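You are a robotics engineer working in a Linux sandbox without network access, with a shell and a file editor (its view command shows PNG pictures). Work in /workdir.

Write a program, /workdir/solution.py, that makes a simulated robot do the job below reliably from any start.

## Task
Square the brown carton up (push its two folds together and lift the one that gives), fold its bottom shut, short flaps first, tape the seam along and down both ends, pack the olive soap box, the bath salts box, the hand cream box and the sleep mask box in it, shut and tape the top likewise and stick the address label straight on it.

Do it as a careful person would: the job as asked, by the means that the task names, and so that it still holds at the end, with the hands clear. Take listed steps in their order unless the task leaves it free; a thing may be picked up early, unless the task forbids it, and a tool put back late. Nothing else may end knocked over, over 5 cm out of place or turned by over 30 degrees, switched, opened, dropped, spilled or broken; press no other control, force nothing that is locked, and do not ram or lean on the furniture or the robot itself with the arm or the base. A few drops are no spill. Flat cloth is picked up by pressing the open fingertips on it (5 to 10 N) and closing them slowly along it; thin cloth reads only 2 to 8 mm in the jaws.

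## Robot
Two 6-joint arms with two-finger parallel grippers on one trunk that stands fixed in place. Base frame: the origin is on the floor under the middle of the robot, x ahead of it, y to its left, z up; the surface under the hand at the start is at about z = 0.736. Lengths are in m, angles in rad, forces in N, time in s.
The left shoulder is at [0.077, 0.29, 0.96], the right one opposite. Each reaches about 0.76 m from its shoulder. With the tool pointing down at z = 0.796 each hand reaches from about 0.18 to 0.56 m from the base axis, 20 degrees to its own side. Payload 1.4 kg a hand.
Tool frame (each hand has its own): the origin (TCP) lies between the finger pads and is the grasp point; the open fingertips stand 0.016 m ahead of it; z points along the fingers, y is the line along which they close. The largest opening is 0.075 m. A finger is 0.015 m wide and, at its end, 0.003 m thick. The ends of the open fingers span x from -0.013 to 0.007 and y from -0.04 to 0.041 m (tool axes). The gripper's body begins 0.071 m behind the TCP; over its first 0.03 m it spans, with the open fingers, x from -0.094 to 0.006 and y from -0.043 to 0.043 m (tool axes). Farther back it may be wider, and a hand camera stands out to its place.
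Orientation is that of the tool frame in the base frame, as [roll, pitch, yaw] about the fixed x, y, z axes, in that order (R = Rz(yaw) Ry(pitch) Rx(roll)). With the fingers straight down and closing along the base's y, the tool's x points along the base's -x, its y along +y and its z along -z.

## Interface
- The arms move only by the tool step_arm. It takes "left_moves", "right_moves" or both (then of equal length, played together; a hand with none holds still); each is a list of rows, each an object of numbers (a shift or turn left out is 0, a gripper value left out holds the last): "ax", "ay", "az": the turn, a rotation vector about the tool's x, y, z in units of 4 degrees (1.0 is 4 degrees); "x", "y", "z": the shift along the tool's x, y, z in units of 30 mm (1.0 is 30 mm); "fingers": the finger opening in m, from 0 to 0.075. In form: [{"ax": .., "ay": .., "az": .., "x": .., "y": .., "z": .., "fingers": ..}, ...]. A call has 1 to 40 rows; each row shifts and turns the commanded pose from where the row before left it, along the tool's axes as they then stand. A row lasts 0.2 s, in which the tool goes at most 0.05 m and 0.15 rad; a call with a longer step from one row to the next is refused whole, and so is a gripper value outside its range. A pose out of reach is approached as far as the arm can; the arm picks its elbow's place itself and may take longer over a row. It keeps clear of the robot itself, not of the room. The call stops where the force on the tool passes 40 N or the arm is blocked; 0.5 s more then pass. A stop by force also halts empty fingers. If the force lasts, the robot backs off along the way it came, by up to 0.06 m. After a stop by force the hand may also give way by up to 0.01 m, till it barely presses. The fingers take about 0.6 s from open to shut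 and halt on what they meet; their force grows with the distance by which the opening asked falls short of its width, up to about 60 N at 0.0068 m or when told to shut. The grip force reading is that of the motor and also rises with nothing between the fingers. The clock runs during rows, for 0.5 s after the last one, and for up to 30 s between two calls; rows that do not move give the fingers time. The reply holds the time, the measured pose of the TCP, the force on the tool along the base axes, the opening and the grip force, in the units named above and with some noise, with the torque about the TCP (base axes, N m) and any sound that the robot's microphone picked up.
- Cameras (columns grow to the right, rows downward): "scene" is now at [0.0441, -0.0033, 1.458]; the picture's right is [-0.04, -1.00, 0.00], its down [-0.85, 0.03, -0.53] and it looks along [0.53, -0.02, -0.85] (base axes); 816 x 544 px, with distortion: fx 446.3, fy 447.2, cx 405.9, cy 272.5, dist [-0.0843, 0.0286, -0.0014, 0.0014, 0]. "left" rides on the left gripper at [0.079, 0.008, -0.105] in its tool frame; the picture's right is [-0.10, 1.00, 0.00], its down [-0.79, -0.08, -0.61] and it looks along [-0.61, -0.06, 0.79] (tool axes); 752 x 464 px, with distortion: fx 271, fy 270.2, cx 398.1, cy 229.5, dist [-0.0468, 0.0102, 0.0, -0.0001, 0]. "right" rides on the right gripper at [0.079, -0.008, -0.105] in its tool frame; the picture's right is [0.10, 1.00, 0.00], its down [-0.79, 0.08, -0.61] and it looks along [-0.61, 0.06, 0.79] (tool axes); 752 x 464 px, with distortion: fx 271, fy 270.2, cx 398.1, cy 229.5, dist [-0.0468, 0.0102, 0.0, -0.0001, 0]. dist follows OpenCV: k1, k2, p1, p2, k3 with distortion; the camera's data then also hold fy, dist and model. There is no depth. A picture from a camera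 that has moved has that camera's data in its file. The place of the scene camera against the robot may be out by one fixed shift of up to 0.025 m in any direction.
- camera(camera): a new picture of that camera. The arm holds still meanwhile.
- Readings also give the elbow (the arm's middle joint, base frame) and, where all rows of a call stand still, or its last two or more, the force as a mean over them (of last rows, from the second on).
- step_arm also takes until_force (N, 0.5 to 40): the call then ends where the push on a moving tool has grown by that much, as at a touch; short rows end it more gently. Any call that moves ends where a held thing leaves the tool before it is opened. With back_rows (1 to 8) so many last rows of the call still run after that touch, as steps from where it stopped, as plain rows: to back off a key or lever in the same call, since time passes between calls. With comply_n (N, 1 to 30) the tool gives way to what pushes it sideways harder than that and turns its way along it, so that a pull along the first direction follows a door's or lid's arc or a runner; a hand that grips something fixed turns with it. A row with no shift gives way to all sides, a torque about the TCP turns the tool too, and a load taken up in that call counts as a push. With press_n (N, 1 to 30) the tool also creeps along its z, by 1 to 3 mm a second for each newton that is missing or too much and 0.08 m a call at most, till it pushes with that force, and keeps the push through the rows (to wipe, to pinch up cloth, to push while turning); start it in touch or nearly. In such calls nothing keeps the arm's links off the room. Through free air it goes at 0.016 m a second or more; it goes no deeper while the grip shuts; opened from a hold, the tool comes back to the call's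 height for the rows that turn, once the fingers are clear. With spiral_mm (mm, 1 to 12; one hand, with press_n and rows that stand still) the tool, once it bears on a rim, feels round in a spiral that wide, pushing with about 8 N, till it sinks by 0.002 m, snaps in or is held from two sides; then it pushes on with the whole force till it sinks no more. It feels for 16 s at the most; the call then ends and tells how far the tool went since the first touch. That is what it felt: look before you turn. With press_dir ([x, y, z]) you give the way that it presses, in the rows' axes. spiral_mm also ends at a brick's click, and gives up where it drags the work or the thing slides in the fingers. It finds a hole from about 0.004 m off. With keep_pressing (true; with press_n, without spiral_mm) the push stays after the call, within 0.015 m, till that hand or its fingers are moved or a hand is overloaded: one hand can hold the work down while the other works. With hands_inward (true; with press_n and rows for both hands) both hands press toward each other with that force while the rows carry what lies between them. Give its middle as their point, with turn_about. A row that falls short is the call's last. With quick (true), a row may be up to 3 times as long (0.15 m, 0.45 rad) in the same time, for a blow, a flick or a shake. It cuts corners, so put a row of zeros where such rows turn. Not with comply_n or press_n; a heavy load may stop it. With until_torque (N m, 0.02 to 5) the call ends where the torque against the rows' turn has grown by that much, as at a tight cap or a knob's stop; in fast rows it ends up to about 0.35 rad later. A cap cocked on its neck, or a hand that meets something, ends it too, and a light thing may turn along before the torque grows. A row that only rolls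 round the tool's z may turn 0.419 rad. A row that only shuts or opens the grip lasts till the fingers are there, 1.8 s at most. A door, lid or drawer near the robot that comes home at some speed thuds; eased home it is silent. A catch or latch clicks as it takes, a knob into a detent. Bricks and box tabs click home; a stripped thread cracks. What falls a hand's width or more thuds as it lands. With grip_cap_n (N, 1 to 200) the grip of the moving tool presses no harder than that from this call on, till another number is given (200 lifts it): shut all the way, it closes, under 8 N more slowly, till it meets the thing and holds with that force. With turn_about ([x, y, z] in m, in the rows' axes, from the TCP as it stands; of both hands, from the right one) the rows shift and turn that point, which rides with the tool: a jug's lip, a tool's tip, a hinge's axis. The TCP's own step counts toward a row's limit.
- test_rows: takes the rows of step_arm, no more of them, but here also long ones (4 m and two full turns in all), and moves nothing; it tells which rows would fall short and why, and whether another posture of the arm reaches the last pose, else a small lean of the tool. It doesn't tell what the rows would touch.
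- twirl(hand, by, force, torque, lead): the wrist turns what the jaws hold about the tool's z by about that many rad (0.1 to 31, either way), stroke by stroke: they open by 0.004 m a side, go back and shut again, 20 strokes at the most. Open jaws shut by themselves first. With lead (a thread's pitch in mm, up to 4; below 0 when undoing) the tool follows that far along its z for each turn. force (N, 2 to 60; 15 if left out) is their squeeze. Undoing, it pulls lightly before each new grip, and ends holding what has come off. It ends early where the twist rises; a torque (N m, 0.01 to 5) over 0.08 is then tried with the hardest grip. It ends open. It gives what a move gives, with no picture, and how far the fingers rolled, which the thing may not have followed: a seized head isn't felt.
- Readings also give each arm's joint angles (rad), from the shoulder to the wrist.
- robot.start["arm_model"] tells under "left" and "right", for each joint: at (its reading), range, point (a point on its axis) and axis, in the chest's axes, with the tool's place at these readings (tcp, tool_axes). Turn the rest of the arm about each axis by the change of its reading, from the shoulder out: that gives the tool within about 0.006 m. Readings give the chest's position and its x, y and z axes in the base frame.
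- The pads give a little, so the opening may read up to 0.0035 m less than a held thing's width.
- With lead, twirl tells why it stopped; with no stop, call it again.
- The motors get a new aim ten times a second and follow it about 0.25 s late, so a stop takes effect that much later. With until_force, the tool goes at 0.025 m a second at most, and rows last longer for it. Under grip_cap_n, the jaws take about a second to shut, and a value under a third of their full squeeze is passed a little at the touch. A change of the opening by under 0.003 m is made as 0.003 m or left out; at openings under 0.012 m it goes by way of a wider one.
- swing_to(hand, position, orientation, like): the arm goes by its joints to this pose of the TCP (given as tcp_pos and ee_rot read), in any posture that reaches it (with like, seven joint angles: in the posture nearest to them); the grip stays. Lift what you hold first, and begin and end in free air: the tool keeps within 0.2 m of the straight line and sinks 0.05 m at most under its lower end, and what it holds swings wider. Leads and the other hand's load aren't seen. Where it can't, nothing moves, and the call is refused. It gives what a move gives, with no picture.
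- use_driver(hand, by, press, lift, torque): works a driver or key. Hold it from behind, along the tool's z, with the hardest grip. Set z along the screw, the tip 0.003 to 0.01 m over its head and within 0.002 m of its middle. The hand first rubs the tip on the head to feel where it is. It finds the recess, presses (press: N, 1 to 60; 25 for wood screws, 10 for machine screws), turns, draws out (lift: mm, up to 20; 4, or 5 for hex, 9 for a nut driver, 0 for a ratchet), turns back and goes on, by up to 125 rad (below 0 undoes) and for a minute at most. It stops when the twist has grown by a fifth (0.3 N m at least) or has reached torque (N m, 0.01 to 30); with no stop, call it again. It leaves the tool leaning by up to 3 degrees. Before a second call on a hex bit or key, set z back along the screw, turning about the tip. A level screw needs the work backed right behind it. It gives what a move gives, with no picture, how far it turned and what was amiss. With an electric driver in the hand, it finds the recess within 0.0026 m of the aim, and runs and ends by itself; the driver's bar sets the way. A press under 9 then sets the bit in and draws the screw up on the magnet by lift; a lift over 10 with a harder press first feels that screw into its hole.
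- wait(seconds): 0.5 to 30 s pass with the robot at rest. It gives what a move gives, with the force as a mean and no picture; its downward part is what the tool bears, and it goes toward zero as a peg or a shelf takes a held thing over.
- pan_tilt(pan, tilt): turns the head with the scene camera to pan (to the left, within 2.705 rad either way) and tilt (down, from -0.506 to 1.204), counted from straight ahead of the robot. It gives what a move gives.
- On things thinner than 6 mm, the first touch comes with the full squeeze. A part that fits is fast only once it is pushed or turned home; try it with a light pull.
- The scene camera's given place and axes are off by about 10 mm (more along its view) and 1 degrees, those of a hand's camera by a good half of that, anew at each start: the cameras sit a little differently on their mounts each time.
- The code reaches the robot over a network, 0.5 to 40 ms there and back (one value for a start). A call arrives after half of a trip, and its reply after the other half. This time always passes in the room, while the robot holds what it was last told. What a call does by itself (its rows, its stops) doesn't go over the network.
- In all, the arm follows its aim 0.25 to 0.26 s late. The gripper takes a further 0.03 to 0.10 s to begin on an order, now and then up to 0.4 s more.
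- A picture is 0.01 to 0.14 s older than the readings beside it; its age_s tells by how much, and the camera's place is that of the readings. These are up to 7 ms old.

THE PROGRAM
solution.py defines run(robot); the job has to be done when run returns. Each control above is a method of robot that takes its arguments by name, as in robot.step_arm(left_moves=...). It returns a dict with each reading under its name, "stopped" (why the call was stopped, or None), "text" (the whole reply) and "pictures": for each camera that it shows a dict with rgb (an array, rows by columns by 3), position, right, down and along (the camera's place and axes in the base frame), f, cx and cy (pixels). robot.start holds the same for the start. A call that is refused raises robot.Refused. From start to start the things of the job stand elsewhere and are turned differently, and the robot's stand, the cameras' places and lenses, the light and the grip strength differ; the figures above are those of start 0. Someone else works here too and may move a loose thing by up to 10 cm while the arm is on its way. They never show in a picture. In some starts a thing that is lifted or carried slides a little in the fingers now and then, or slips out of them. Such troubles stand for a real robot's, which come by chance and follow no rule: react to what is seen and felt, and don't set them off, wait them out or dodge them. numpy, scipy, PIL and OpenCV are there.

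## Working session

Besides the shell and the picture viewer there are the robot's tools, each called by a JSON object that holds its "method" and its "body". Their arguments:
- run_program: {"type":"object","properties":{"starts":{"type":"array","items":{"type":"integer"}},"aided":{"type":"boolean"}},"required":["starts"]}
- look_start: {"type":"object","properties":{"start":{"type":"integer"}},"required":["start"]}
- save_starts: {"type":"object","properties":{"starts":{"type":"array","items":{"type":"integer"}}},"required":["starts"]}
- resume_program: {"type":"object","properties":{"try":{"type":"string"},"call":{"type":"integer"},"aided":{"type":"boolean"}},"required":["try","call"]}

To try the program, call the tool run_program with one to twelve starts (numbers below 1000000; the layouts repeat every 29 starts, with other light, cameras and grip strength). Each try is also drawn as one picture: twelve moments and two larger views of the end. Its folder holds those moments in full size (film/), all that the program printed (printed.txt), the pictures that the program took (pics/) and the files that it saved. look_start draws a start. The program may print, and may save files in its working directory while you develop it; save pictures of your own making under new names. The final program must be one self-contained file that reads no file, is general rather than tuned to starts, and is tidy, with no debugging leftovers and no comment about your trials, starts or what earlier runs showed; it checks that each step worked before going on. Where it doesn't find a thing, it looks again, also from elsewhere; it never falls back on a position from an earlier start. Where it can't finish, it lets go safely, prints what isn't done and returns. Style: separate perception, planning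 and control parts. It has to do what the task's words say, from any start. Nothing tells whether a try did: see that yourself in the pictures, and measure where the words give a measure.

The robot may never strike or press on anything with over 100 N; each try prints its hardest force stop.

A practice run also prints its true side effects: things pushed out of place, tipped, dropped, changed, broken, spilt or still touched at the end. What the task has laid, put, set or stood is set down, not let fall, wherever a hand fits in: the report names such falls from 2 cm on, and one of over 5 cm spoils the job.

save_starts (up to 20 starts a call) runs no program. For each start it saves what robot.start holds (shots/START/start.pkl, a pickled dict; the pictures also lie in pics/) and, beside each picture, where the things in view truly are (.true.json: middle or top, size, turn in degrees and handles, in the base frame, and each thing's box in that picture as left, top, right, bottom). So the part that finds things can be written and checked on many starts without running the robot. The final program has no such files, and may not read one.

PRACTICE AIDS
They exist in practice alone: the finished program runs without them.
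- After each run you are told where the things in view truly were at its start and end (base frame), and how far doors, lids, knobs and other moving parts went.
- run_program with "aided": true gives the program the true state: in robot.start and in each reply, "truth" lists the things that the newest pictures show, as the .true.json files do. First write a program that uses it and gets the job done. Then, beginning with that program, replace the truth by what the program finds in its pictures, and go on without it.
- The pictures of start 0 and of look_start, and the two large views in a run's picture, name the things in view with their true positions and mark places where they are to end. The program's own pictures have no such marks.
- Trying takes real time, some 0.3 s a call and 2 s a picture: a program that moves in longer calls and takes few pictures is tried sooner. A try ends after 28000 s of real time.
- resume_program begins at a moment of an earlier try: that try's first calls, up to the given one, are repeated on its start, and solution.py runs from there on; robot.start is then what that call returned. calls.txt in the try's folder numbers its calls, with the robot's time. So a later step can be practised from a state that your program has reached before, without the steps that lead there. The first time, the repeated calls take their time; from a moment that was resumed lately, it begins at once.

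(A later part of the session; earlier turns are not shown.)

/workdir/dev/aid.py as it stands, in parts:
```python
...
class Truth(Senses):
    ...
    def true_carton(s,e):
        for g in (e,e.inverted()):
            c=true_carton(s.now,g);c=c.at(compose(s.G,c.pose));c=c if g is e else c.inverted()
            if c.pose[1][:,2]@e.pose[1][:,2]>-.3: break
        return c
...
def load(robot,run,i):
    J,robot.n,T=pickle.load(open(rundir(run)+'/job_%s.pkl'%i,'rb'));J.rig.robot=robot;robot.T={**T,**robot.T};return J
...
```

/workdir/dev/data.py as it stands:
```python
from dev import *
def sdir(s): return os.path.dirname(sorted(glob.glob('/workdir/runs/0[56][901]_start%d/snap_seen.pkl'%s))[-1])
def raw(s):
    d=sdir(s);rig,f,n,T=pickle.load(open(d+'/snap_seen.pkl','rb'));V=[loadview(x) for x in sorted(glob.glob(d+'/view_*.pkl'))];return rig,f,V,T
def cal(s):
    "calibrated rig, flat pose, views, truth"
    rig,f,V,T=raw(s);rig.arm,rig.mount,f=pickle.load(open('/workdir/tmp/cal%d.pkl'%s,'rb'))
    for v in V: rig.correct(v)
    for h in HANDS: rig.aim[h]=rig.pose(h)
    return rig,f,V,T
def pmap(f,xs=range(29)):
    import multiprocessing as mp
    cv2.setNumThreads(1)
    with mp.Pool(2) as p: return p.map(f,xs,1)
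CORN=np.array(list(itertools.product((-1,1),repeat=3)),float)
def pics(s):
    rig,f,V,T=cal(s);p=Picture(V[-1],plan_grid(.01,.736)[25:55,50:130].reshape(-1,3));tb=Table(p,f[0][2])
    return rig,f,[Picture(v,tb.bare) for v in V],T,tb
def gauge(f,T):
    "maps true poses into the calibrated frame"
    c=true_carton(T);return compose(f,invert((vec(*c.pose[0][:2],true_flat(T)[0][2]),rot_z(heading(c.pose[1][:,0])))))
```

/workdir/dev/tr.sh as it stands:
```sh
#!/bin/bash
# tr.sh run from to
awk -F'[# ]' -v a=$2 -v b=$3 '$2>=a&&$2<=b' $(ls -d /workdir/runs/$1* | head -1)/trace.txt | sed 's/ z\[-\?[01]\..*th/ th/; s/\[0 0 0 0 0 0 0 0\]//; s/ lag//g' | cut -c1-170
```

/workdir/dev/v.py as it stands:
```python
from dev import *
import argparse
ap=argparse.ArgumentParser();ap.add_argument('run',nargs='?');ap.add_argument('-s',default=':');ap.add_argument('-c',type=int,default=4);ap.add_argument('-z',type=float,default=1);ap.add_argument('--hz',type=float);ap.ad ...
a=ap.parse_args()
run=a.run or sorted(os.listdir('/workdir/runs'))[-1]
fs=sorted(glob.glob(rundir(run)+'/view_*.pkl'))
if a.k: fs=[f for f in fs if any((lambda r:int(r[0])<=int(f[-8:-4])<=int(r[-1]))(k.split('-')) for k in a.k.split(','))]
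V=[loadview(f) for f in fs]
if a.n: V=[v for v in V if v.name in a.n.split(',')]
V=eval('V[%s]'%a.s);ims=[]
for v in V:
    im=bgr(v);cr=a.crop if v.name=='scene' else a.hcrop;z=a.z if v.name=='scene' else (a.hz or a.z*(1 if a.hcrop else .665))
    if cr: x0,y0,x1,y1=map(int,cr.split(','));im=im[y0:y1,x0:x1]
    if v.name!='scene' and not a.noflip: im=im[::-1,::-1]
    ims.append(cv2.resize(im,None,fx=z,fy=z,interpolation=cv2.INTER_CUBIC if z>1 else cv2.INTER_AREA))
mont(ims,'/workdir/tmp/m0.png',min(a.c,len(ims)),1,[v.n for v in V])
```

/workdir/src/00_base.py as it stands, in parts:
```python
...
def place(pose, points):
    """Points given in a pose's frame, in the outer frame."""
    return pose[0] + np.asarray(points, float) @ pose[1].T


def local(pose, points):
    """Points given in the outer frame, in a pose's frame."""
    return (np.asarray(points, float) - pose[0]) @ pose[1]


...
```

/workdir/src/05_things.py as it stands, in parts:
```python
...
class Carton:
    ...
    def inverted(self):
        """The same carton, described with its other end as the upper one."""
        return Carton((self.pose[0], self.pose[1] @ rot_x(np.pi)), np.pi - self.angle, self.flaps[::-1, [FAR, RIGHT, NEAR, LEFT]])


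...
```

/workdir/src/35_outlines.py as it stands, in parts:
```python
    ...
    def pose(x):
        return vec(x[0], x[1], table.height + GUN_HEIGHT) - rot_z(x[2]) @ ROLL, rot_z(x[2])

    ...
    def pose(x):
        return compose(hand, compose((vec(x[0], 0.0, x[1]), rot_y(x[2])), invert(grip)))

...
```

```bash
cd /workdir && dev/tr.sh 081_start20 562 582; echo; dev/tr.sh 081_start20 696 728; echo; dev/tr.sh 081_start20 770 778
```

```text
#562 find carton d[0 0 0] r[0 0 0] th93 up[1 0 0 -1] lo[88 90 89 90] ERR d[-2 2 -5] r[0 0 -1] th1 up[1 -1 2 -1] lo[-2 0 -1 0] ag0.83
#563 tuck:224 r[3 -1 -4] P[0 0 1] w40.0 C[392 -256 787] y-95 th88 [90 90 90 90 -2 1 0 0]
#564 tuck:224 r[-1 1 3] P[0 0 0] w40.0 C[392 -256 787] y-95 th88 [90 90 90 0 -2 1 0 0]
#565 tuck:224 r[0 -1 0] P[0 0 1] w40.0 C[392 -256 787] y-95 th88 [90 90 90 0 -2 1 0 0]
#566 tuck:225 l[-2 0 -1] P[0 1 1] w0.0 C[392 -256 787] y-95 th88 [0 90 90 90 -2 1 0 0]
#567 tuck:225 l[0 1 -2] P[0 1 1] w0.0 C[392 -256 787] y-95 th88 [0 90 90 90 -2 1 0 0]
#568 tuck:225 l[0 -2 0] P[0 1 1] w0.0 C[392 -256 787] y-95 th88 [0 90 90 90 -2 1 0 0]
#571 carton d[4 -1 4] r[1 0 1] th92 up[2 3 0 0] lo[88 90 89 90] ERR d[2 1 0] r[1 0 0] th-1 up[2 2 1 1] lo[-2 0 0 0] ag0.86
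#572 tuck:228 r[-2 -3 1] P[0 0 0] w40.0 C[392 -256 787] y-95 th88 [0 90 0 90 -2 1 0 0]
#573 tuck:229 r[-2 -1 0] P[0 0 1] w2.6 C[392 -260 787] y-95 th88 [0 90 0 90 -2 2 0 0]
#574 tuck:231 l[-3 2 -1] P[0 1 1] w0.0 C[392 -260 787] y-95 th88 [0 90 0 90 -2 2 0 0]
#575 tuck:234 l[-3 0 2] P[0 0 1] w0.0 r[-2 0 0] P[0 1 1] w2.6 C[392 -260 787] y-95 th88 [0 90 0 90 -2 2 0 1]
#576 tuck:234 l[-1 8 -1] P[0 -4 -1] w0.0 r[-2 0 0] P[0 3 1] w2.6 C[392 -260 787] y-95 th88 [0 90 0 90 -2 2 0 12]
#577 tuck:234 l[-3 33 -30] P[-1 0 0] w0.0 r[-3 -17 -1] P[0 2 1] w2.6 C[393 -280 787] y-97 th88 [0 0 90 90 -2 6 0 8]
#578 perform:153 l[1 2 -2] P[-1 1 1] w0.0 r[0 -2 0] P[0 0 0] w2.6 C[393 -280 787] y-97 th88 [0 0 90 90 -2 6 0 7]
#579 back_off:681 l[-3 2 -3] P[0 1 1] w0.0 C[393 -281 787] y-97 th88 [0 90 0 90 -2 6 0 5]
#580 perform:153 r[0 -2 0] P[0 0 0] w27.5 C[393 -281 787] y-97 th88 [0 90 0 90 -2 1 0 5]
#581 back_off:681 r[-2 0 0] P[0 0 0] w27.5 C[393 -280 787] y-97 th88 [0 0 90 90 -2 1 0 5]
#582 rest:34 l[-3 1 -2] P[0 0 0] w0.0 C[393 -281 787] y-97 th88 [90 90 90 0 -2 1 0 5]

#697 carton d[3 -3 2] r[1 1 1] th90 up[39 86 42 85] lo[88 90 89 90] ERR d[1 -1 -2] r[0 0 0] th-0 up[0 -1 -1 -2] lo[0 1 0 0] ag0.79
#698 run_tape:403 l[-4 0 -2] P[0 0 -4] w75.0 C[446 -149 787] y-56 th89 [0 90 0 0 55 88 57 88]
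#699 run_tape:404 l[-5 0 8] P[2 -3 -16] w34.4 C[446 -149 787] y-56 th89 [0 90 0 0 90 90 90 90]
#701 carton d[4 -5 3] r[1 1 1] th91 up[90 90 90 90] lo[88 90 89 90] ERR d[2 -3 -1] r[1 1 1] th-0 up[-1 0 -1 0] lo[0 0 0 0] ag0.89
#702 run_tape:408 r[5 -2 6] P[0 0 -1] w21.8 C[446 -149 787] y-56 th89 [0 0 0 90 90 90 90 90]
#703 run_tape:408 r[-2 1 -3] P[0 0 -1] w21.8 C[446 -149 787] y-56 th89 [0 0 0 90 90 90 90 90]
#704 run_tape:408 r[-2 2 -2] P[0 0 0] w21.8 C[446 -149 787] y-56 th89 [0 0 0 90 90 90 90 90]
#705 run_tape:409 l[-5 0 8] P[4 -6 -16] w34.6 r[-3 6 -2] P[-3 3 -1] w21.8 C[446 -149 787] y-56 th89 [0 0 0 90 90 90 90 90]
#706 run_tape:410 r[-4 5 2] P[-3 4 -1] w21.8 C[446 -149 787] y-56 th89 [0 0 0 90 90 90 90 90]
#707 run_tape:411 r[-7 4 1] P[-1 3 0] w21.8 C[446 -149 787] y-56 th89 [0 0 0 90 90 90 90 90]
#708 run_tape:412 l[-4 2 8] P[2 -3 -16] w34.6 r[4 2 1] P[-1 -1 -1] w21.8 C[446 -149 787] y-56 th89 [0 0 0 90 90 90 90 90]
#709 run_tape:413 r[4 0 2] P[-1 -1 0] w21.8 C[446 -149 787] y-56 th89 [0 0 0 90 90 90 90 90]
#710 run_tape:414 r[5 -1 5] P[-1 -1 -8] w21.8 C[446 -149 787] y-56 th89 [0 0 0 90 90 90 90 90]
#711 run_tape:415 r[7 -9 4] P[-2 -1 -6] w21.8 C[446 -149 787] y-56 th89 [0 0 0 90 90 90 90 90]
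#712 run_tape:417 l[0 2 4] P[0 0 -1] w35.0 C[446 -148 787] y-56 th89 [0 0 0 90 90 90 90 90]
#713 run_tape:420 l[-1 3 -3] P[-1 1 1] w0.0 C[446 -148 787] y-56 th89 [0 0 0 90 90 90 90 90]
#714 run_tape:420 l[-3 1 -1] P[0 1 1] w0.0 C[446 -148 787] y-56 th89 [0 0 0 90 90 90 90 90]
#715 run_tape:420 l[3 -2 1] P[-1 1 1] w0.0 C[446 -148 787] y-56 th89 [0 0 0 90 90 90 90 90]
#716 run_tape:422 r[0 -1 4] P[-1 0 -7] w21.8 C[446 -148 787] y-56 th89 [0 0 0 90 90 90 90 90]
#717 run_tape:422 r[2 -4 3] P[-2 0 -6] w21.8 C[446 -148 787] y-56 th89 [0 0 0 90 90 90 90 90]
#718 run_tape:422 r[2 -3 2] P[-6 -1 -4] w21.8 C[446 -148 787] y-56 th89 [0 0 0 90 90 90 90 90]
#719 run_tape:423 l[0 0 0] P[0 0 -11] w0.0 C[446 -148 787] y-56 th89 [0 0 0 90 90 90 90 90]
#720 run_tape:424 r[-3 1 2] P[-1 0 -7] w21.8 C[446 -148 787] y-56 th89 [0 0 0 90 90 90 90 90]
#721 run_tape:425 r[0 -2 1] P[-1 0 -1] w21.8 C[446 -148 787] y-56 th89 [0 0 0 90 90 90 90 90]
#722 run_tape:426 r[-6 2 -9] P[-1 0 0] w21.8 C[446 -148 787] y-56 th89 [0 0 0 90 90 90 90 90]
#723 run_tape:427 r[-2 0 0] P[0 0 0] w21.8 C[446 -148 787] y-56 th89 [0 0 0 90 90 90 90 90]
#724 run_tape:429 l[0 2 0] P[-2 2 -11] w0.0 r[-1 2 1] P[4 -4 -1] w21.8 C[446 -148 787] y-56 th89 [0 0 0 90 90 90 90 90]
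#725 run_tape:429 l[0 1 0] P[-2 2 -11] w0.0 r[1 3 -1] P[3 -4 -1] w21.8 C[446 -149 787] y-56 th89 [0 0 0 90 90 90 90 90]
#726 run_tape:429 l[0 1 0] P[-2 2 -11] w0.0 r[0 3 -1] P[2 -5 0] w21.8 C[446 -149 787] y-56 th89 [0 0 0 90 90 90 90 90]
#727 run_tape:429 l[0 1 0] P[-2 2 -11] w0.0 r[-1 3 0] P[2 -4 0] w21.8 C[446 -149 787] y-56 th89 [0 0 0 90 90 90 90 90]
#728 run_tape:429 l[1 1 0] P[-2 2 -11] w0.0 r[0 3 5] P[2 -4 -1] w21.8 C[448 -149 787] y-55 th89 [0 0 0 90 90 90 90 90]

#770 run_tape:399 l[-1 2 -1] P[0 0 0] w74.6 C[448 -149 787] y-55 th89 [0 0 0 0 90 90 90 90]
#771 run_tape:399 l[-2 1 -5] P[0 1 1] w74.6 C[448 -149 787] y-55 th89 [0 0 0 0 90 90 90 90]
#772 run_tape:399 l[0 0 -1] P[-1 1 1] w74.6 C[448 -149 787] y-55 th89 [0 0 0 0 90 90 90 90]
#774 carton d[1 -4 3] r[1 0 1] th90 up[75 91 87 93] lo[88 90 89 90] ERR d[1 -1 -3] r[0 0 0] th-0 up[-16 1 -3 3] lo[0 0 0 0] ag0.86
#775 run_tape:403 l[-19 19 -31] P[0 0 1] w74.6 C[448 -149 787] y-55 th89 [0 0 0 0 90 90 90 90]
#776 perform:153 l[0 -1 0] P[-1 1 1] w74.4 r[0 1 0] P[0 0 0] w21.8 C[448 -149 787] y-55 th89 [0 0 0 0 90 90 90 90]
#777 back_off:681 l[-3 3 -4] P[0 0 1] w74.6 C[448 -149 787] y-55 th89 [0 0 0 0 90 90 90 90]
#778 put_back:685 r[0 0 1] P[1 0 0] w21.8 C[448 -149 787] y-55 th89 [0 0 0 0 90 90 90 90]
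```

```bash
cd /workdir && python3 dev/v.py 081_start20 -k 739-741 -c 2 && cat src/40_carton.py
```

```text
# ======================================================================================
# Perception: the carton, by its outline and its edges
# ======================================================================================

RIM = np.array([(x, 0.0, z) for z in (-1, 1) for x in np.linspace(-0.88, 0.88, 8)]
               + [(x, 0.0, z) for x in (-1, 1) for z in np.linspace(-0.75, 0.75, 4)])
RIM_STEP = np.where(np.abs(RIM[:, :1]) < 1, 0.25 * X, 0.5 * UP)
RIM_USED = ((RIM[:, 2] > -1) | (np.arange(12)[:, None] < 4)).ravel()       # a crease counts once


def rim_points(boxes, rim=RIM):
    middles, axes, halves = boxes
    return (middles[:, None] + (rim * halves[:, None]) @ axes.transpose(0, 2, 1)).reshape(-1, 3)[RIM_USED]


def depths(view, boxes, pixels):
    """The depth at which the rays through some pixels first meet one of the boxes; infinite if they miss."""
    middles, axes, halves = boxes
    eyes, slopes = (view.pose[0] - middles)[:, None] @ axes, 1 / (view.rays(pixels) @ axes + 1e-12)
    middle, half = -eyes * slopes, halves[:, None] * np.abs(slopes)
    entry, leave = (middle - half).max(2), (middle + half).min(2)
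    return np.where((entry < leave) & (leave > 0), entry, np.inf).min(0)


class CartonSight:
    """What one picture says about the carton: where board shows, and where edges do. Off the table, brown says little."""

    EDGE_WORTH = 3.0      # an edge counts as much as so many pixels of outline

    def __init__(self, picture, table):
        self.view, self.open = picture.view, picture.open
        self.board = (2 * picture.board() - 1) * (1 - picture.red()) * picture.open
        rays = coarse_rays(self.view)
        backed_by_table = table.inset(self.view.pose[0] + rays * (table.height - self.view.pose[0][2]) / np.minimum(rays[..., 2:], -1e-6)) > 0
        self.evidence = np.minimum(self.board, 0.15 + 0.85 * cv2.resize(np.float32(backed_by_table), self.open.shape[::-1]))
        self.slopes = np.dstack([cv2.Sobel(picture.light, -1, *order) * picture.open / 8 for order in ((1, 0), (0, 1))])

    def edges(self, boxes):
        """The rim points in sight: indices, pixels, steps along the edge, normals, and 1 or -1 by the side that is off the carton."""
        view, points = self.view, rim_points(boxes)
        pixels, depth = view.project(points), local(view.pose, points)[:, 2]
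        shown = np.flatnonzero((depth > 0.05) & (sample(self.open, pixels) > 0.5) & (depths(view, boxes, pixels) > depth - 0.008))
        pixels, scale = pixels[shown], view.focal[0] / depth[shown, None]
        steps, faces = (view.project(rim_points(boxes, RIM + by)[shown]) - pixels for by in (RIM_STEP, Y))
        normals = steps[:, ::-1] * (1, -1) / norm(steps, axis=1, keepdims=True)
        off = [np.all([np.isinf(depths(view, boxes, pixels + side * by * scale * normals)) for by in (0.004, 0.014)], 0) for side in (1, -1)]
        outward = off[0] * 1.0 - off[1]
        return shown, pixels + (outward * np.abs(np.sum(faces * normals, 1)))[:, None] * normals, steps, normals, outward

    def profiles(self, image, pixels, steps, normals, offsets):
        """Across each piece of edge: the values of an image, and the evidence of an edge."""
        spots = pixels[:, None, None] + offsets[:, None, None] * normals[:, None, None] + vec(-0.33, 0, 0.33)[:, None] * steps[:, None, None]
        slopes = sample(self.slopes, spots)
        across = np.sum(slopes * normals[:, None, None], -1) ** 2
        return sample(image, spots).mean(2), self.EDGE_WORTH * ((across / (np.sum(slopes ** 2, -1) + 0.025 ** 2)) ** 2).mean(2)

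    def support(self, carton):
        """How well the picture agrees with a carton. Edges that fall on each other count once."""
        _, pixels, steps, normals, _ = self.edges(stacked(carton.panels()))
        edge = self.profiles(self.evidence, pixels, steps, normals, np.arange(-2.0, 2.1))[1].max(1) - 0.3 * self.EDGE_WORTH
        lengths, offsets = norm(steps, axis=1), pixels - pixels[:, None]
        overlaps = np.clip((lengths + lengths[:, None]) / 2 - norm(offsets, axis=2), 0, np.minimum(lengths, lengths[:, None]))
        lengths *= lengths / np.sum(overlaps * (np.abs(np.sum(offsets * normals[:, None], 2)) < 4) * (normals @ normals.T) ** 4, 1)
        return (covered(self.view, self.evidence, list(map(corners, carton.panels()))) + 3 * edge @ lengths) * self.weight(carton)

    def weight(self, carton):
        return max(norm(self.view.pose[0] - carton.pose[0]), 0.15) / self.view.focal[0] / 0.025

    def linearised(self, carton, varied, reach):
        """How far each rim point in sight moves across its edge toward the varied cartons, and its scores up to `reach` either way."""
        shown, pixels, steps, normals, outward = self.edges(stacked(carton.panels()))
        places = np.array([self.view.project(rim_points(stacked(one.panels()))[shown]) for one in [carton] + varied])
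        board, edge = self.profiles(self.evidence, pixels, steps, normals, np.arange(-reach, reach + 1.0))
        scores = outward[:, None] * (np.cumsum(board, 1) - board / 2) + ndimage.gaussian_filter1d(edge, 0.7 + reach / 30, 1)
        return np.sum((places[1:] - places[0]) * normals, 2).T, scores * norm(steps, axis=1, keepdims=True) * self.weight(carton)


def doubts(across=0.015, height=0.001, tilt=0.7, yaw=5.0, angle=3.0, flaps=8.0):
    """How far a carton may be from what is expected of it; the angles are given in degrees."""
    return np.r_[across, across, height, rad([tilt, tilt, yaw, angle]), rad(flaps) * np.ones(4)]


def fit_carton(sights, expected, doubt, anchor=lambda carton: carton.wall(NEAR)):
    """The carton near an expected one that agrees best with the sights. The doubts about its pose are those of the frame anchor(carton)."""
    rng, z, (point, axes) = np.random.default_rng(0), np.zeros(len(doubt)), anchor(expected)

    def varied(z):
        x = z * doubt
        carton = Carton(expected.pose, expected.angle + x[6], expected.flaps + np.outer((1, 0), x[7:]))
        return carton.moved(anchor(carton), (point + x[:3], turn(x[3:6]) @ axes))

    for spread, reach in ((1.3, 45), (0.7, 25), (0.3, 12), (0.12, 6)):
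        carton, neighbours = varied(z), [varied(z + 0.01 * step) for step in np.eye(len(z))]
        motions, scores = map(np.vstack, zip(*(sight.linearised(carton, neighbours, reach) for sight in sights)))
        middle, covariance, rows = z, spread ** 2 * np.eye(len(z)), np.arange(len(scores)) * (2 * reach + 1)
        for _ in range(14):
            brood = rng.multivariate_normal(middle, covariance, 240)
            part, whole = np.modf(np.clip(100 * (brood - z) @ motions.T + reach, 0, 2 * reach - 0.01) + rows)
            totals = np.sum(scores.take(whole.astype(int)) * (1 - part) + scores.take(whole.astype(int) + 1) * part, 1)
            steps = brood[np.argsort(2 * np.sum(brood ** 2, 1) - totals)[:30]] - middle
            middle, covariance = middle + steps.mean(0), 0.3 * covariance + 0.7 * steps.T @ steps / len(steps)
        z = middle
    return varied(z)


def support(sights, carton):
    return sum(sight.support(carton) for sight in sights)


def agreement(sights, carton):
    """The share of a carton's outline that has board inside it, and an edge or something else outside."""
    sums = np.zeros(2)
    for sight in sights:
        _, pixels, steps, normals, outward = sight.edges(stacked(carton.panels()))
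        board, edge = sight.profiles(sight.board, pixels, steps, normals * outward[:, None], np.linspace(-0.26, 0.26, 7) / sight.weight(carton))
        ends = np.maximum(1 - board[:, -1], 2 * edge[:, 2:-2].max(1) / sight.EDGE_WORTH) * np.maximum(board[:, 0], 0) / 2
        weights = np.abs(outward) * norm(steps, axis=1) * sight.weight(carton)
        sums += weights @ ends, weights.sum()
    return sums[0] / (sums[1] + 1)


def scan_flaps(sights, carton):
    """The carton with each upper flap at the angle, of all, that the sights support best."""
    for wall in SIDES + ENDS:
        now = deg(carton.flaps[UPPER, wall])
        if wall in SIDES or carton.flaps[UPPER, list(SIDES)].max() < 1:
            angles = [now] + [angle for angle in range(-21, 92, 7) if abs(angle - now) > 14]
            carton = carton.folded([wall], max(angles, key=lambda angle: support(sights, carton.folded([wall], angle)) + 15 * (angle == now)))
    return carton


def place_carton(sights, carton, spread):
    """The carton shifted and turned on the table to where its rough outline covers the most board."""
    points = local(carton.pose, np.vstack([corners(panel) for panel in carton.panels()]))
    points, weights = points[ConvexHull(points).vertices], [sight.weight(carton) ** 2 for sight in sights]

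    def pose(x):
        return carton.pose[0] + (x[0], x[1], 0.0), rot_z(x[2]) @ carton.pose[1]

    def cover(x):
        return 0.003 * sum(weight * covered(sight.view, sight.evidence, [place(pose(x), points)]) for sight, weight in zip(sights, weights))

    return carton.at(pose(search(cover, np.zeros(3), (spread, spread, 6 * spread), np.inf, 20, 1)[0]))


def find_carton(sights, guesses, doubt):
    """The carton at rest: as the first guess has it if that agrees with the sights, else as the best of them has it; or None."""
    def fitted(carton):
        for _ in range(2):
            carton = fit_carton(sights, carton, doubt(carton))
            scanned = scan_flaps(sights, carton) if carton.stands() else carton
            if np.abs(scanned.flaps - carton.flaps).max() < 0.01:
                return carton
            carton = scanned
        return fit_carton(sights, carton, doubt(carton))

    carton = fitted(guesses[0])
    if agreement(sights, carton) < 0.75:
        carton = max([carton] + [fitted(place_carton(sights, guess, 0.06)) for guess in guesses], key=partial(support, sights))
    return carton if agreement(sights, carton) > 0.5 else None


def tape_shares(pictures, carton):
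    """How much of the right end's strip, of the seam and of the left end's strip is taped; None for what is not in sight."""
    down, along = np.linspace(0.04, 0.015, 6), np.linspace(-0.1, 0.1, 21)
    shares = []
    for normal, line in ((X, [(END, 0.0, z) for z in down]), (UP, [(x, 0.0, TOP) for x in along]), (-X, [(-END, 0.0, z) for z in down])):
        points = place(carton.pose, np.array(line)[:, None] + np.outer((-0.008, 0.008, -0.055, 0.055), Y))
        worths = [unit(local(carton.pose, picture.view.pose[0]) - line[0]) @ normal * sample(picture.open, picture.view.project(points)).min()
                  for picture in pictures]
        best = pictures[np.argmax(worths)]
        colours = sample(np.dstack([best.light / 0.075, best.warm / 0.12, best.green / 0.035]), best.view.project(points))
        unlike = norm(colours[:, :2] - colours[:, 2:].mean(1, keepdims=True), axis=2)
        shares.append(np.mean(unlike > 1) if max(worths) > 0.2 else None)
    return shares
```

View /workdir/tmp/m0.png

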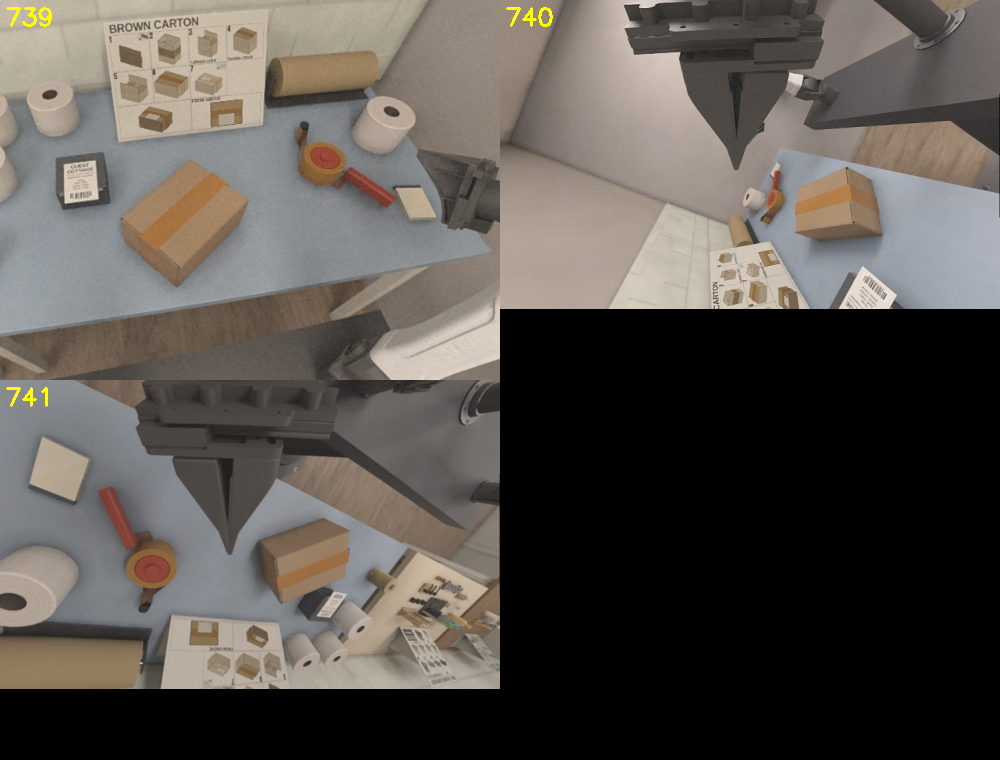

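```bash
cd /workdir && cat tmp/o1.py | head -12; cat dev/feas.py | head -40; cat > tmp/g1.py <<'E'
import sys;sys.path.insert(0,'dev')
from aid import *
def trace(d):
    out=[]
    with open(d+'/trace.pkl','rb') as f:
        while True:
            try: out.append(pickle.load(f))
            except EOFError: return out
if __name__=='__main__':
  tr=trace('runs/081_start20')
  print(list(tr[-1]['T']))
  for e in tr:
    if e['n'] in(318,319,320,321,725,726,727,728,300,301,705,706):
        g=e['T']['red tape gun'];c=true_carton(e['T']);c=c if c.pose[1][2,2]>0 else c.inverted()
        d=c.pose[1].T@(np.array(g['centre'])-g['handles'][0]);print(e['n'],np.round(deg(np.arctan2(-d[2],d[0])),1),np.round(local(c.pose,g['centre'])*1000))
    if 574<=e['n']<=577 or 624<=e['n']<=629:
        c=true_carton(e['T']);c=c if c.pose[1][2,2]>0 else c.inverted()
        print(e['n'],e['where'],np.round(local(c.pose,place(e['pose']['left'],TIP))*1000),np.round(local(c.pose,place(e['aim']['left'],TIP))*1000),np.round(c.pose[1].T@e['pose']['left'][1],2).T.tolist(),np.round(deg(c.flaps[0])))
E
python3 tmp/g1.py
```

```text
import sys;sys.path.insert(0,'/workdir/dev')
from dry import *
import warnings;warnings.simplefilter('ignore')
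def trace(d):
    L=[];f=open(d+'/trace.pkl','rb')
    while 1:
        try: L.append(pickle.load(f))
        except EOFError: return L
def gaugeof(d):
    import types;m=sys.modules.setdefault('aid',types.ModuleType('aid'))
    if not hasattr(m,'Truth'): m.Truth=type('Truth',(),{})
    return pickle.load(open(sorted(glob.glob(d+'/job_*.pkl'))[0],'rb'))[0].senses.G
from dev import *
import time
from data import pmap
from wmap import world,wmap
def W(s):
    rig,f,B,g,l,tb,_=world(s);rig.load={h:Load() for h in HANDS};return rig,f,B,g,l,tb
NAMES='J1 J2 J3 J4 J5 J6 reach things self table work'.split()
def worst(plan,n=2):
    "the tightest places of a plan"
    import traceback
    R=sol.Rehearsal;tags={};r0,m0=R.reach,R.mind
    def where(): return next(('%s:%d'%(fr.name,fr.lineno) for fr in traceback.extract_stack()[::-1] if '60_moves' in fr.filename and fr.name!='roll'),'')
    def reach(s,poses,parts=1): tags[len(s.eases)]=(where(),[h[0]+'.'+k for h in poses for k in NAMES]+['arms']);r0(s,poses,parts)
    def mind(s,*e): tags[len(s.eases)]=(where(),['fit']+['foot']*20);m0(s,*e)
    R.reach,R.mind=reach,mind
    try: E=plan.rehearse().eases
    finally: R.reach,R.mind=r0,m0
    L=sorted((e.min(),tags[i][0]+' '+tags[i][1][e.argmin()]) for i,e in enumerate(E));o={}
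    for e,t in L: o.setdefault(t,e)
    return ', '.join('%.0f %s'%(e*1000,t) for t,e in list(o.items())[:n] if e<.004 or t==L[0][1])
def xy(p): return '(%.2f %.2f %.0f)'%(*p[0][:2],deg(heading(p[1][:,0])))
def result(plan): return plan.manoeuvre(Rehearsal(plan.space,plan.chosen,plan.seen,plan.memory))
def solve(rig,tb,boxes,*ms,**k):
    t=time.process_time();p=best_plan(Space(rig,tb,boxes),ms,**k);p.t=time.process_time()-t;p.txt='%s [%.0fs]'%(worst(p),p.t);return p
def brief(r):
    try: return xy(r.pose if isinstance(r,Carton) else r[0] if isinstance(r[0],tuple) else r)
    except Exception: return ''
def pairs(plan,n=4):
    "the tightest ball-work pairs"
    R=sol.Rehearsal;r0=R.room;L={}
    def room(s,h,pose):
        o=r0(s,h,pose);c,r=o[1][0];k=len(s.loads[h].balls);g=box_gaps(s.work,c)-r
        for b,i in zip(*np.nonzero(g<.004)):
            i2=i-k
            if i2>=0 and not(i2<20 and FINGER_BALLS[i2%10,2]>-.02): L[int(i2),int(b)]=min(L.get((i2,b),1),g[b,i])
        return o
    R.room=room
    try: plan.rehearse()
    finally: R.room=r0
    return ['ball%d box%d %.0f'%(*k,v*1000) for k,v in sorted(L.items(),key=lambda t:t[1])[:n]]
['brown carton', 'address label', 'red tape gun', 'brown carton left top flap', 'brown carton left wall', 'note pad', 'brown carton back top flap', 'brown carton front top flap', 'toilet roll', 'brown carton back wall', 'brown carton right top flap', 'label feeder', 'twine spool']
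300 97.2 [217.  -9. 132.]
301 97.6 [217.  -8. 150.]
318 29.6 [-200.    4.  149.]
319 30.3 [-202.    3.  125.]
320 39.7 [-178.    8.  133.]
321 47.5 [-162.    7.  144.]
574 tuck:231 [-118.  -26.  103.] [-117.  -24.  104.] [[0.0, -0.99, -0.11], [-0.87, 0.06, -0.5], [0.5, 0.1, -0.86]] [ 0.  2. -2. -0.]
575 tuck:234 [-112.  -26.  105.] [-112.  -23.  104.] [[0.0, -0.99, -0.12], [-0.86, 0.06, -0.5], [0.51, 0.1, -0.86]] [ 0.  2. -2.  1.]
576 tuck:234 [-102.  -26.   98.] [-94. -23.  99.] [[0.01, -0.99, -0.1], [-0.87, 0.04, -0.49], [0.49, 0.09, -0.87]] [ 0.  2. -2. 12.]
577 tuck:234 [-119.  -33.   -7.] [-87. -26.  23.] [[-0.01, -0.9, -0.44], [-0.96, 0.13, -0.25], [0.28, 0.42, -0.86]] [ 0.  6. -2.  8.]
624 tuck:229 [-139.  -15.   95.] [-141.  -16.   94.] [[-0.02, -0.9, -0.43], [-0.84, 0.25, -0.48], [0.54, 0.36, -0.76]] [ 0.  2. -1.  5.]
625 tuck:231 [-110.  -19.  106.] [-111.  -19.  103.] [[-0.0, -0.9, -0.44], [-0.86, 0.23, -0.46], [0.52, 0.37, -0.77]] [ 0.  2. -1.  5.]
626 tuck:234 [-105.  -19.  105.] [-107.  -19.  102.] [[-0.0, -0.9, -0.44], [-0.86, 0.23, -0.46], [0.52, 0.37, -0.77]] [ 0.  2. -1.  8.]
627 tuck:234 [-91. -18. 101.] [-89. -19.  97.] [[-0.0, -0.9, -0.44], [-0.86, 0.23, -0.46], [0.51, 0.38, -0.77]] [ 0.  2. -1. 23.]
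628 tuck:234 [-66. -15.  21.] [-65. -18.  21.] [[0.0, -0.94, -0.33], [-0.92, 0.12, -0.36], [0.38, 0.31, -0.87]] [  0.   2.   0. 124.]
629 tuck:237 [-76. -15.  93.] [-79. -19.  91.] [[0.0, -0.9, -0.44], [-0.86, 0.23, -0.47], [0.52, 0.38, -0.77]] [ 0.  2. -1. 66.]
705 98.6 [219.  -1. 105.]
706 97.3 [217.  -3. 135.]
725 30.4 [-200.   -5.  145.]
726 30.4 [-201.   -4.  122.]
727 40.9 [-176.   -4.  135.]
728 46.3 [-163.   -4.  143.]
```

```bash
cd /workdir && for r in 071_start14 080_start14 081_start20; do for d in runs/$r*; do echo $d; grep -E "tuck:23[0-9]|tuck:22[6-9]|fold_flaps:28[0-9]" $d/trace.txt | grep " l lag.* r lag" | sed 's/ z\[-\?[01]\..*th/ th/; s/ lag//g' | cut -c1-150; done; done; dev/tr.sh 081_start9 82 100
```

```text
runs/071_start14
#103 tuck:230 l[0 1 -1] P[-1 0 1] w0.0 r[1 0 -2] P[0 1 1] w2.6 C[366 -144 873] y-79 th72 [0 0 -1 0 0 1 0 -1]
#104 tuck:230 l[-1 1 -2] P[0 -2 0] w0.0 r[1 0 -2] P[0 3 1] w2.6 C[364 -146 873] y-78 th89 [0 1 -1 17 0 1 0 -1]
#105 tuck:230 l[-1 4 1] P[0 1 -4] w0.0 r[1 -3 -2] P[0 -2 1] w2.6 C[364 -146 873] y-78 th89 [0 0 -1 126 1 0 0 -1]
#106 tuck:233 l[-1 -1 2] P[0 0 1] w0.0 r[1 0 -2] P[0 0 1] w2.6 C[364 -146 873] y-78 th90 [0 0 -1 68 0 1 0 -1]
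runs/080_start14
#494 tuck:230 l[-2 2 2] P[0 -1 0] w0.0 r[-5 2 -2] P[0 0 2] w2.6 C[421 -135 794] y-89 th90 [0 90 0 90 -1 0 1 4]
#495 tuck:230 l[-2 3 2] P[0 -3 -1] w0.0 r[-4 3 -2] P[0 2 2] w2.6 C[422 -135 794] y-89 th90 [0 90 0 90 -1 0 1 22]
#496 tuck:230 l[0 2 1] P[0 2 -3] w0.0 r[-4 0 -2] P[0 -2 2] w2.6 C[422 -135 793] y-89 th90 [90 0 90 90 0 0 1 121]
#497 tuck:233 l[0 -1 4] P[0 0 1] w0.0 r[-4 1 -2] P[0 0 2] w2.6 C[422 -135 794] y-89 th90 [0 90 0 90 -1 1 1 65]
runs/081_start20
#221 tuck:234 l[0 3 -3] P[0 -2 0] w0.0 r[1 0 3] P[0 1 1] w2.6 C[374 -128 866] y-79 th72 [-1 -2 -1 -7 0 1 0 0]
#222 tuck:234 l[-2 4 -5] P[1 -3 0] w0.0 r[2 2 3] P[-1 2 0] w2.6 C[371 -129 867] y-77 th88 [-1 -1 -1 12 0 1 0 0]
#223 tuck:234 l[1 7 -5] P[0 1 -3] w0.0 r[3 -4 3] P[0 -2 0] w2.6 C[372 -132 866] y-77 th89 [-1 -1 -1 136 1 0 0 0]
#224 tuck:237 l[1 2 -3] P[0 0 0] w0.0 r[2 -1 2] P[0 0 0] w2.6 C[372 -132 866] y-77 th89 [-1 -1 -1 73 0 1 0 0]
#243 fold_flaps:286 l[3 -2 1] P[-1 1 2] w2.6 r[15 -9 -2] P[-2 5 -2] w0.0 C[374 -126 866] y-77 th93 [-1 25 -3 73 0 1 0 0]
#244 fold_flaps:286 l[3 -2 2] P[-2 6 2] w2.6 r[9 -3 -1] P[0 -2 -1] w0.0 C[376 -135 866] y-78 th87 [-1 141 -2 73 0 1 0 0]
#245 fold_flaps:287 l[2 -2 2] P[-1 3 2] w2.6 r[4 2 0] P[0 0 1] w0.0 C[374 -135 866] y-78 th88 [-1 76 -2 73 0 1 0 0]
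#575 tuck:234 l[-3 0 2] P[0 0 1] w0.0 r[-2 0 0] P[0 1 1] w2.6 C[392 -260 787] y-95 th88 [0 90 0 90 -2 2 0 1]
#576 tuck:234 l[-1 8 -1] P[0 -4 -1] w0.0 r[-2 0 0] P[0 3 1] w2.6 C[392 -260 787] y-95 th88 [0 90 0 90 -2 2 0 12]
#577 tuck:234 l[-3 33 -30] P[-1 0 0] w0.0 r[-3 -17 -1] P[0 2 1] w2.6 C[393 -280 787] y-97 th88 [0 0 90 90 -2 6 0 8]
#626 tuck:234 l[0 -1 3] P[0 -1 0] w0.0 r[-1 3 3] P[0 1 0] w2.6 C[449 -122 787] y-88 th88 [0 90 0 90 -1 2 0 8]
#627 tuck:234 l[1 2 4] P[0 -3 -1] w0.0 r[-1 3 3] P[0 2 0] w2.6 C[449 -122 787] y-88 th88 [0 90 0 90 -1 2 0 23]
#628 tuck:234 l[3 0 0] P[-1 2 -2] w0.0 r[-1 -1 3] P[0 -2 0] w2.6 C[449 -123 787] y-88 th88 [90 0 90 90 0 2 0 124]
#629 tuck:237 l[4 -3 2] P[0 1 1] w0.0 r[0 0 3] P[0 0 0] w2.6 C[449 -123 787] y-88 th88 [0 90 0 90 -1 2 0 66]
#648 fold_flaps:286 l[3 -4 5] P[0 -3 -1] w2.6 r[6 -7 2] P[-1 4 -3] w0.0 C[452 -124 787] y-89 th88 [90 90 90 0 -1 36 1 66]
#649 fold_flaps:286 l[4 -2 4] P[0 2 -1] w2.6 r[4 1 4] P[0 -3 -3] w0.0 C[452 -124 787] y-89 th88 [90 90 90 0 -1 130 0 66]
#650 fold_flaps:287 l[2 -3 5] P[0 0 -1] w2.6 r[1 -1 2] P[0 0 0] w0.0 C[452 -124 787] y-89 th88 [90 90 90 0 -1 70 0 66]
#82 rest:34 r[-2 0 -3] P[2 -1 0] w0.0 C[464 -274 755] y-0 th2 
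#83 pick_box:527 l[-3 2 -1] P[0 0 1] w68.9 C[464 -274 755] y0 th2 
#84 pick_box:527 l[1 -1 0] P[0 0 1] w68.9 C[464 -274 755] y0 th2 
#86 box d[-1 -2 0] r[0 0 -1] ERR d[0 -1 1] r[0 0 0]
#87 pick_box:531 l[2 -3 -1] P[0 0 0] w68.9 C[464 -274 755] y0 th2 
#88 pick_box:531 l[0 2 -3] P[0 0 1] w68.9 C[464 -274 755] y0 th2 
#89 pick_box:531 l[0 -2 3] P[0 0 0] w68.9 C[464 -274 755] y0 th2 
#90 pick_box:532 l[0 -3 3] P[0 0 0] w68.9 C[464 -274 755] y0 th2 
#91 pick_box:533 l[0 -2 1] P[0 0 1] w46.5 C[464 -274 755] y0 th2 
#92 pick_box:535 l[1 -2 5] P[0 0 -1] w46.5 C[464 -274 755] y0 th2 
#93 put_box:546 l[-1 -4 -1] P[0 1 0] w46.5 C[464 -274 755] y0 th2 
#94 put_box:546 l[0 1 0] P[0 0 0] w46.5 C[464 -274 755] y0 th2 
#95 put_box:549 l[1 1 13] P[0 0 -7] w46.5 C[464 -274 755] y0 th2 
#96 put_box:549 l[1 0 12] P[0 0 -15] w46.5 C[464 -274 755] y0 th2 
#97 put_box:549 l[1 0 11] P[0 0 -22] w46.5 C[464 -274 755] y0 th2 
#98 put_box:550 l[-7 1 43] P[1 -1 -42] w46.5 C[464 -274 755] y0 th2 
#100 put_box:553 l[-1 0 -1] P[0 0 0] w46.5 C[464 -274 755] y0 th2 
```

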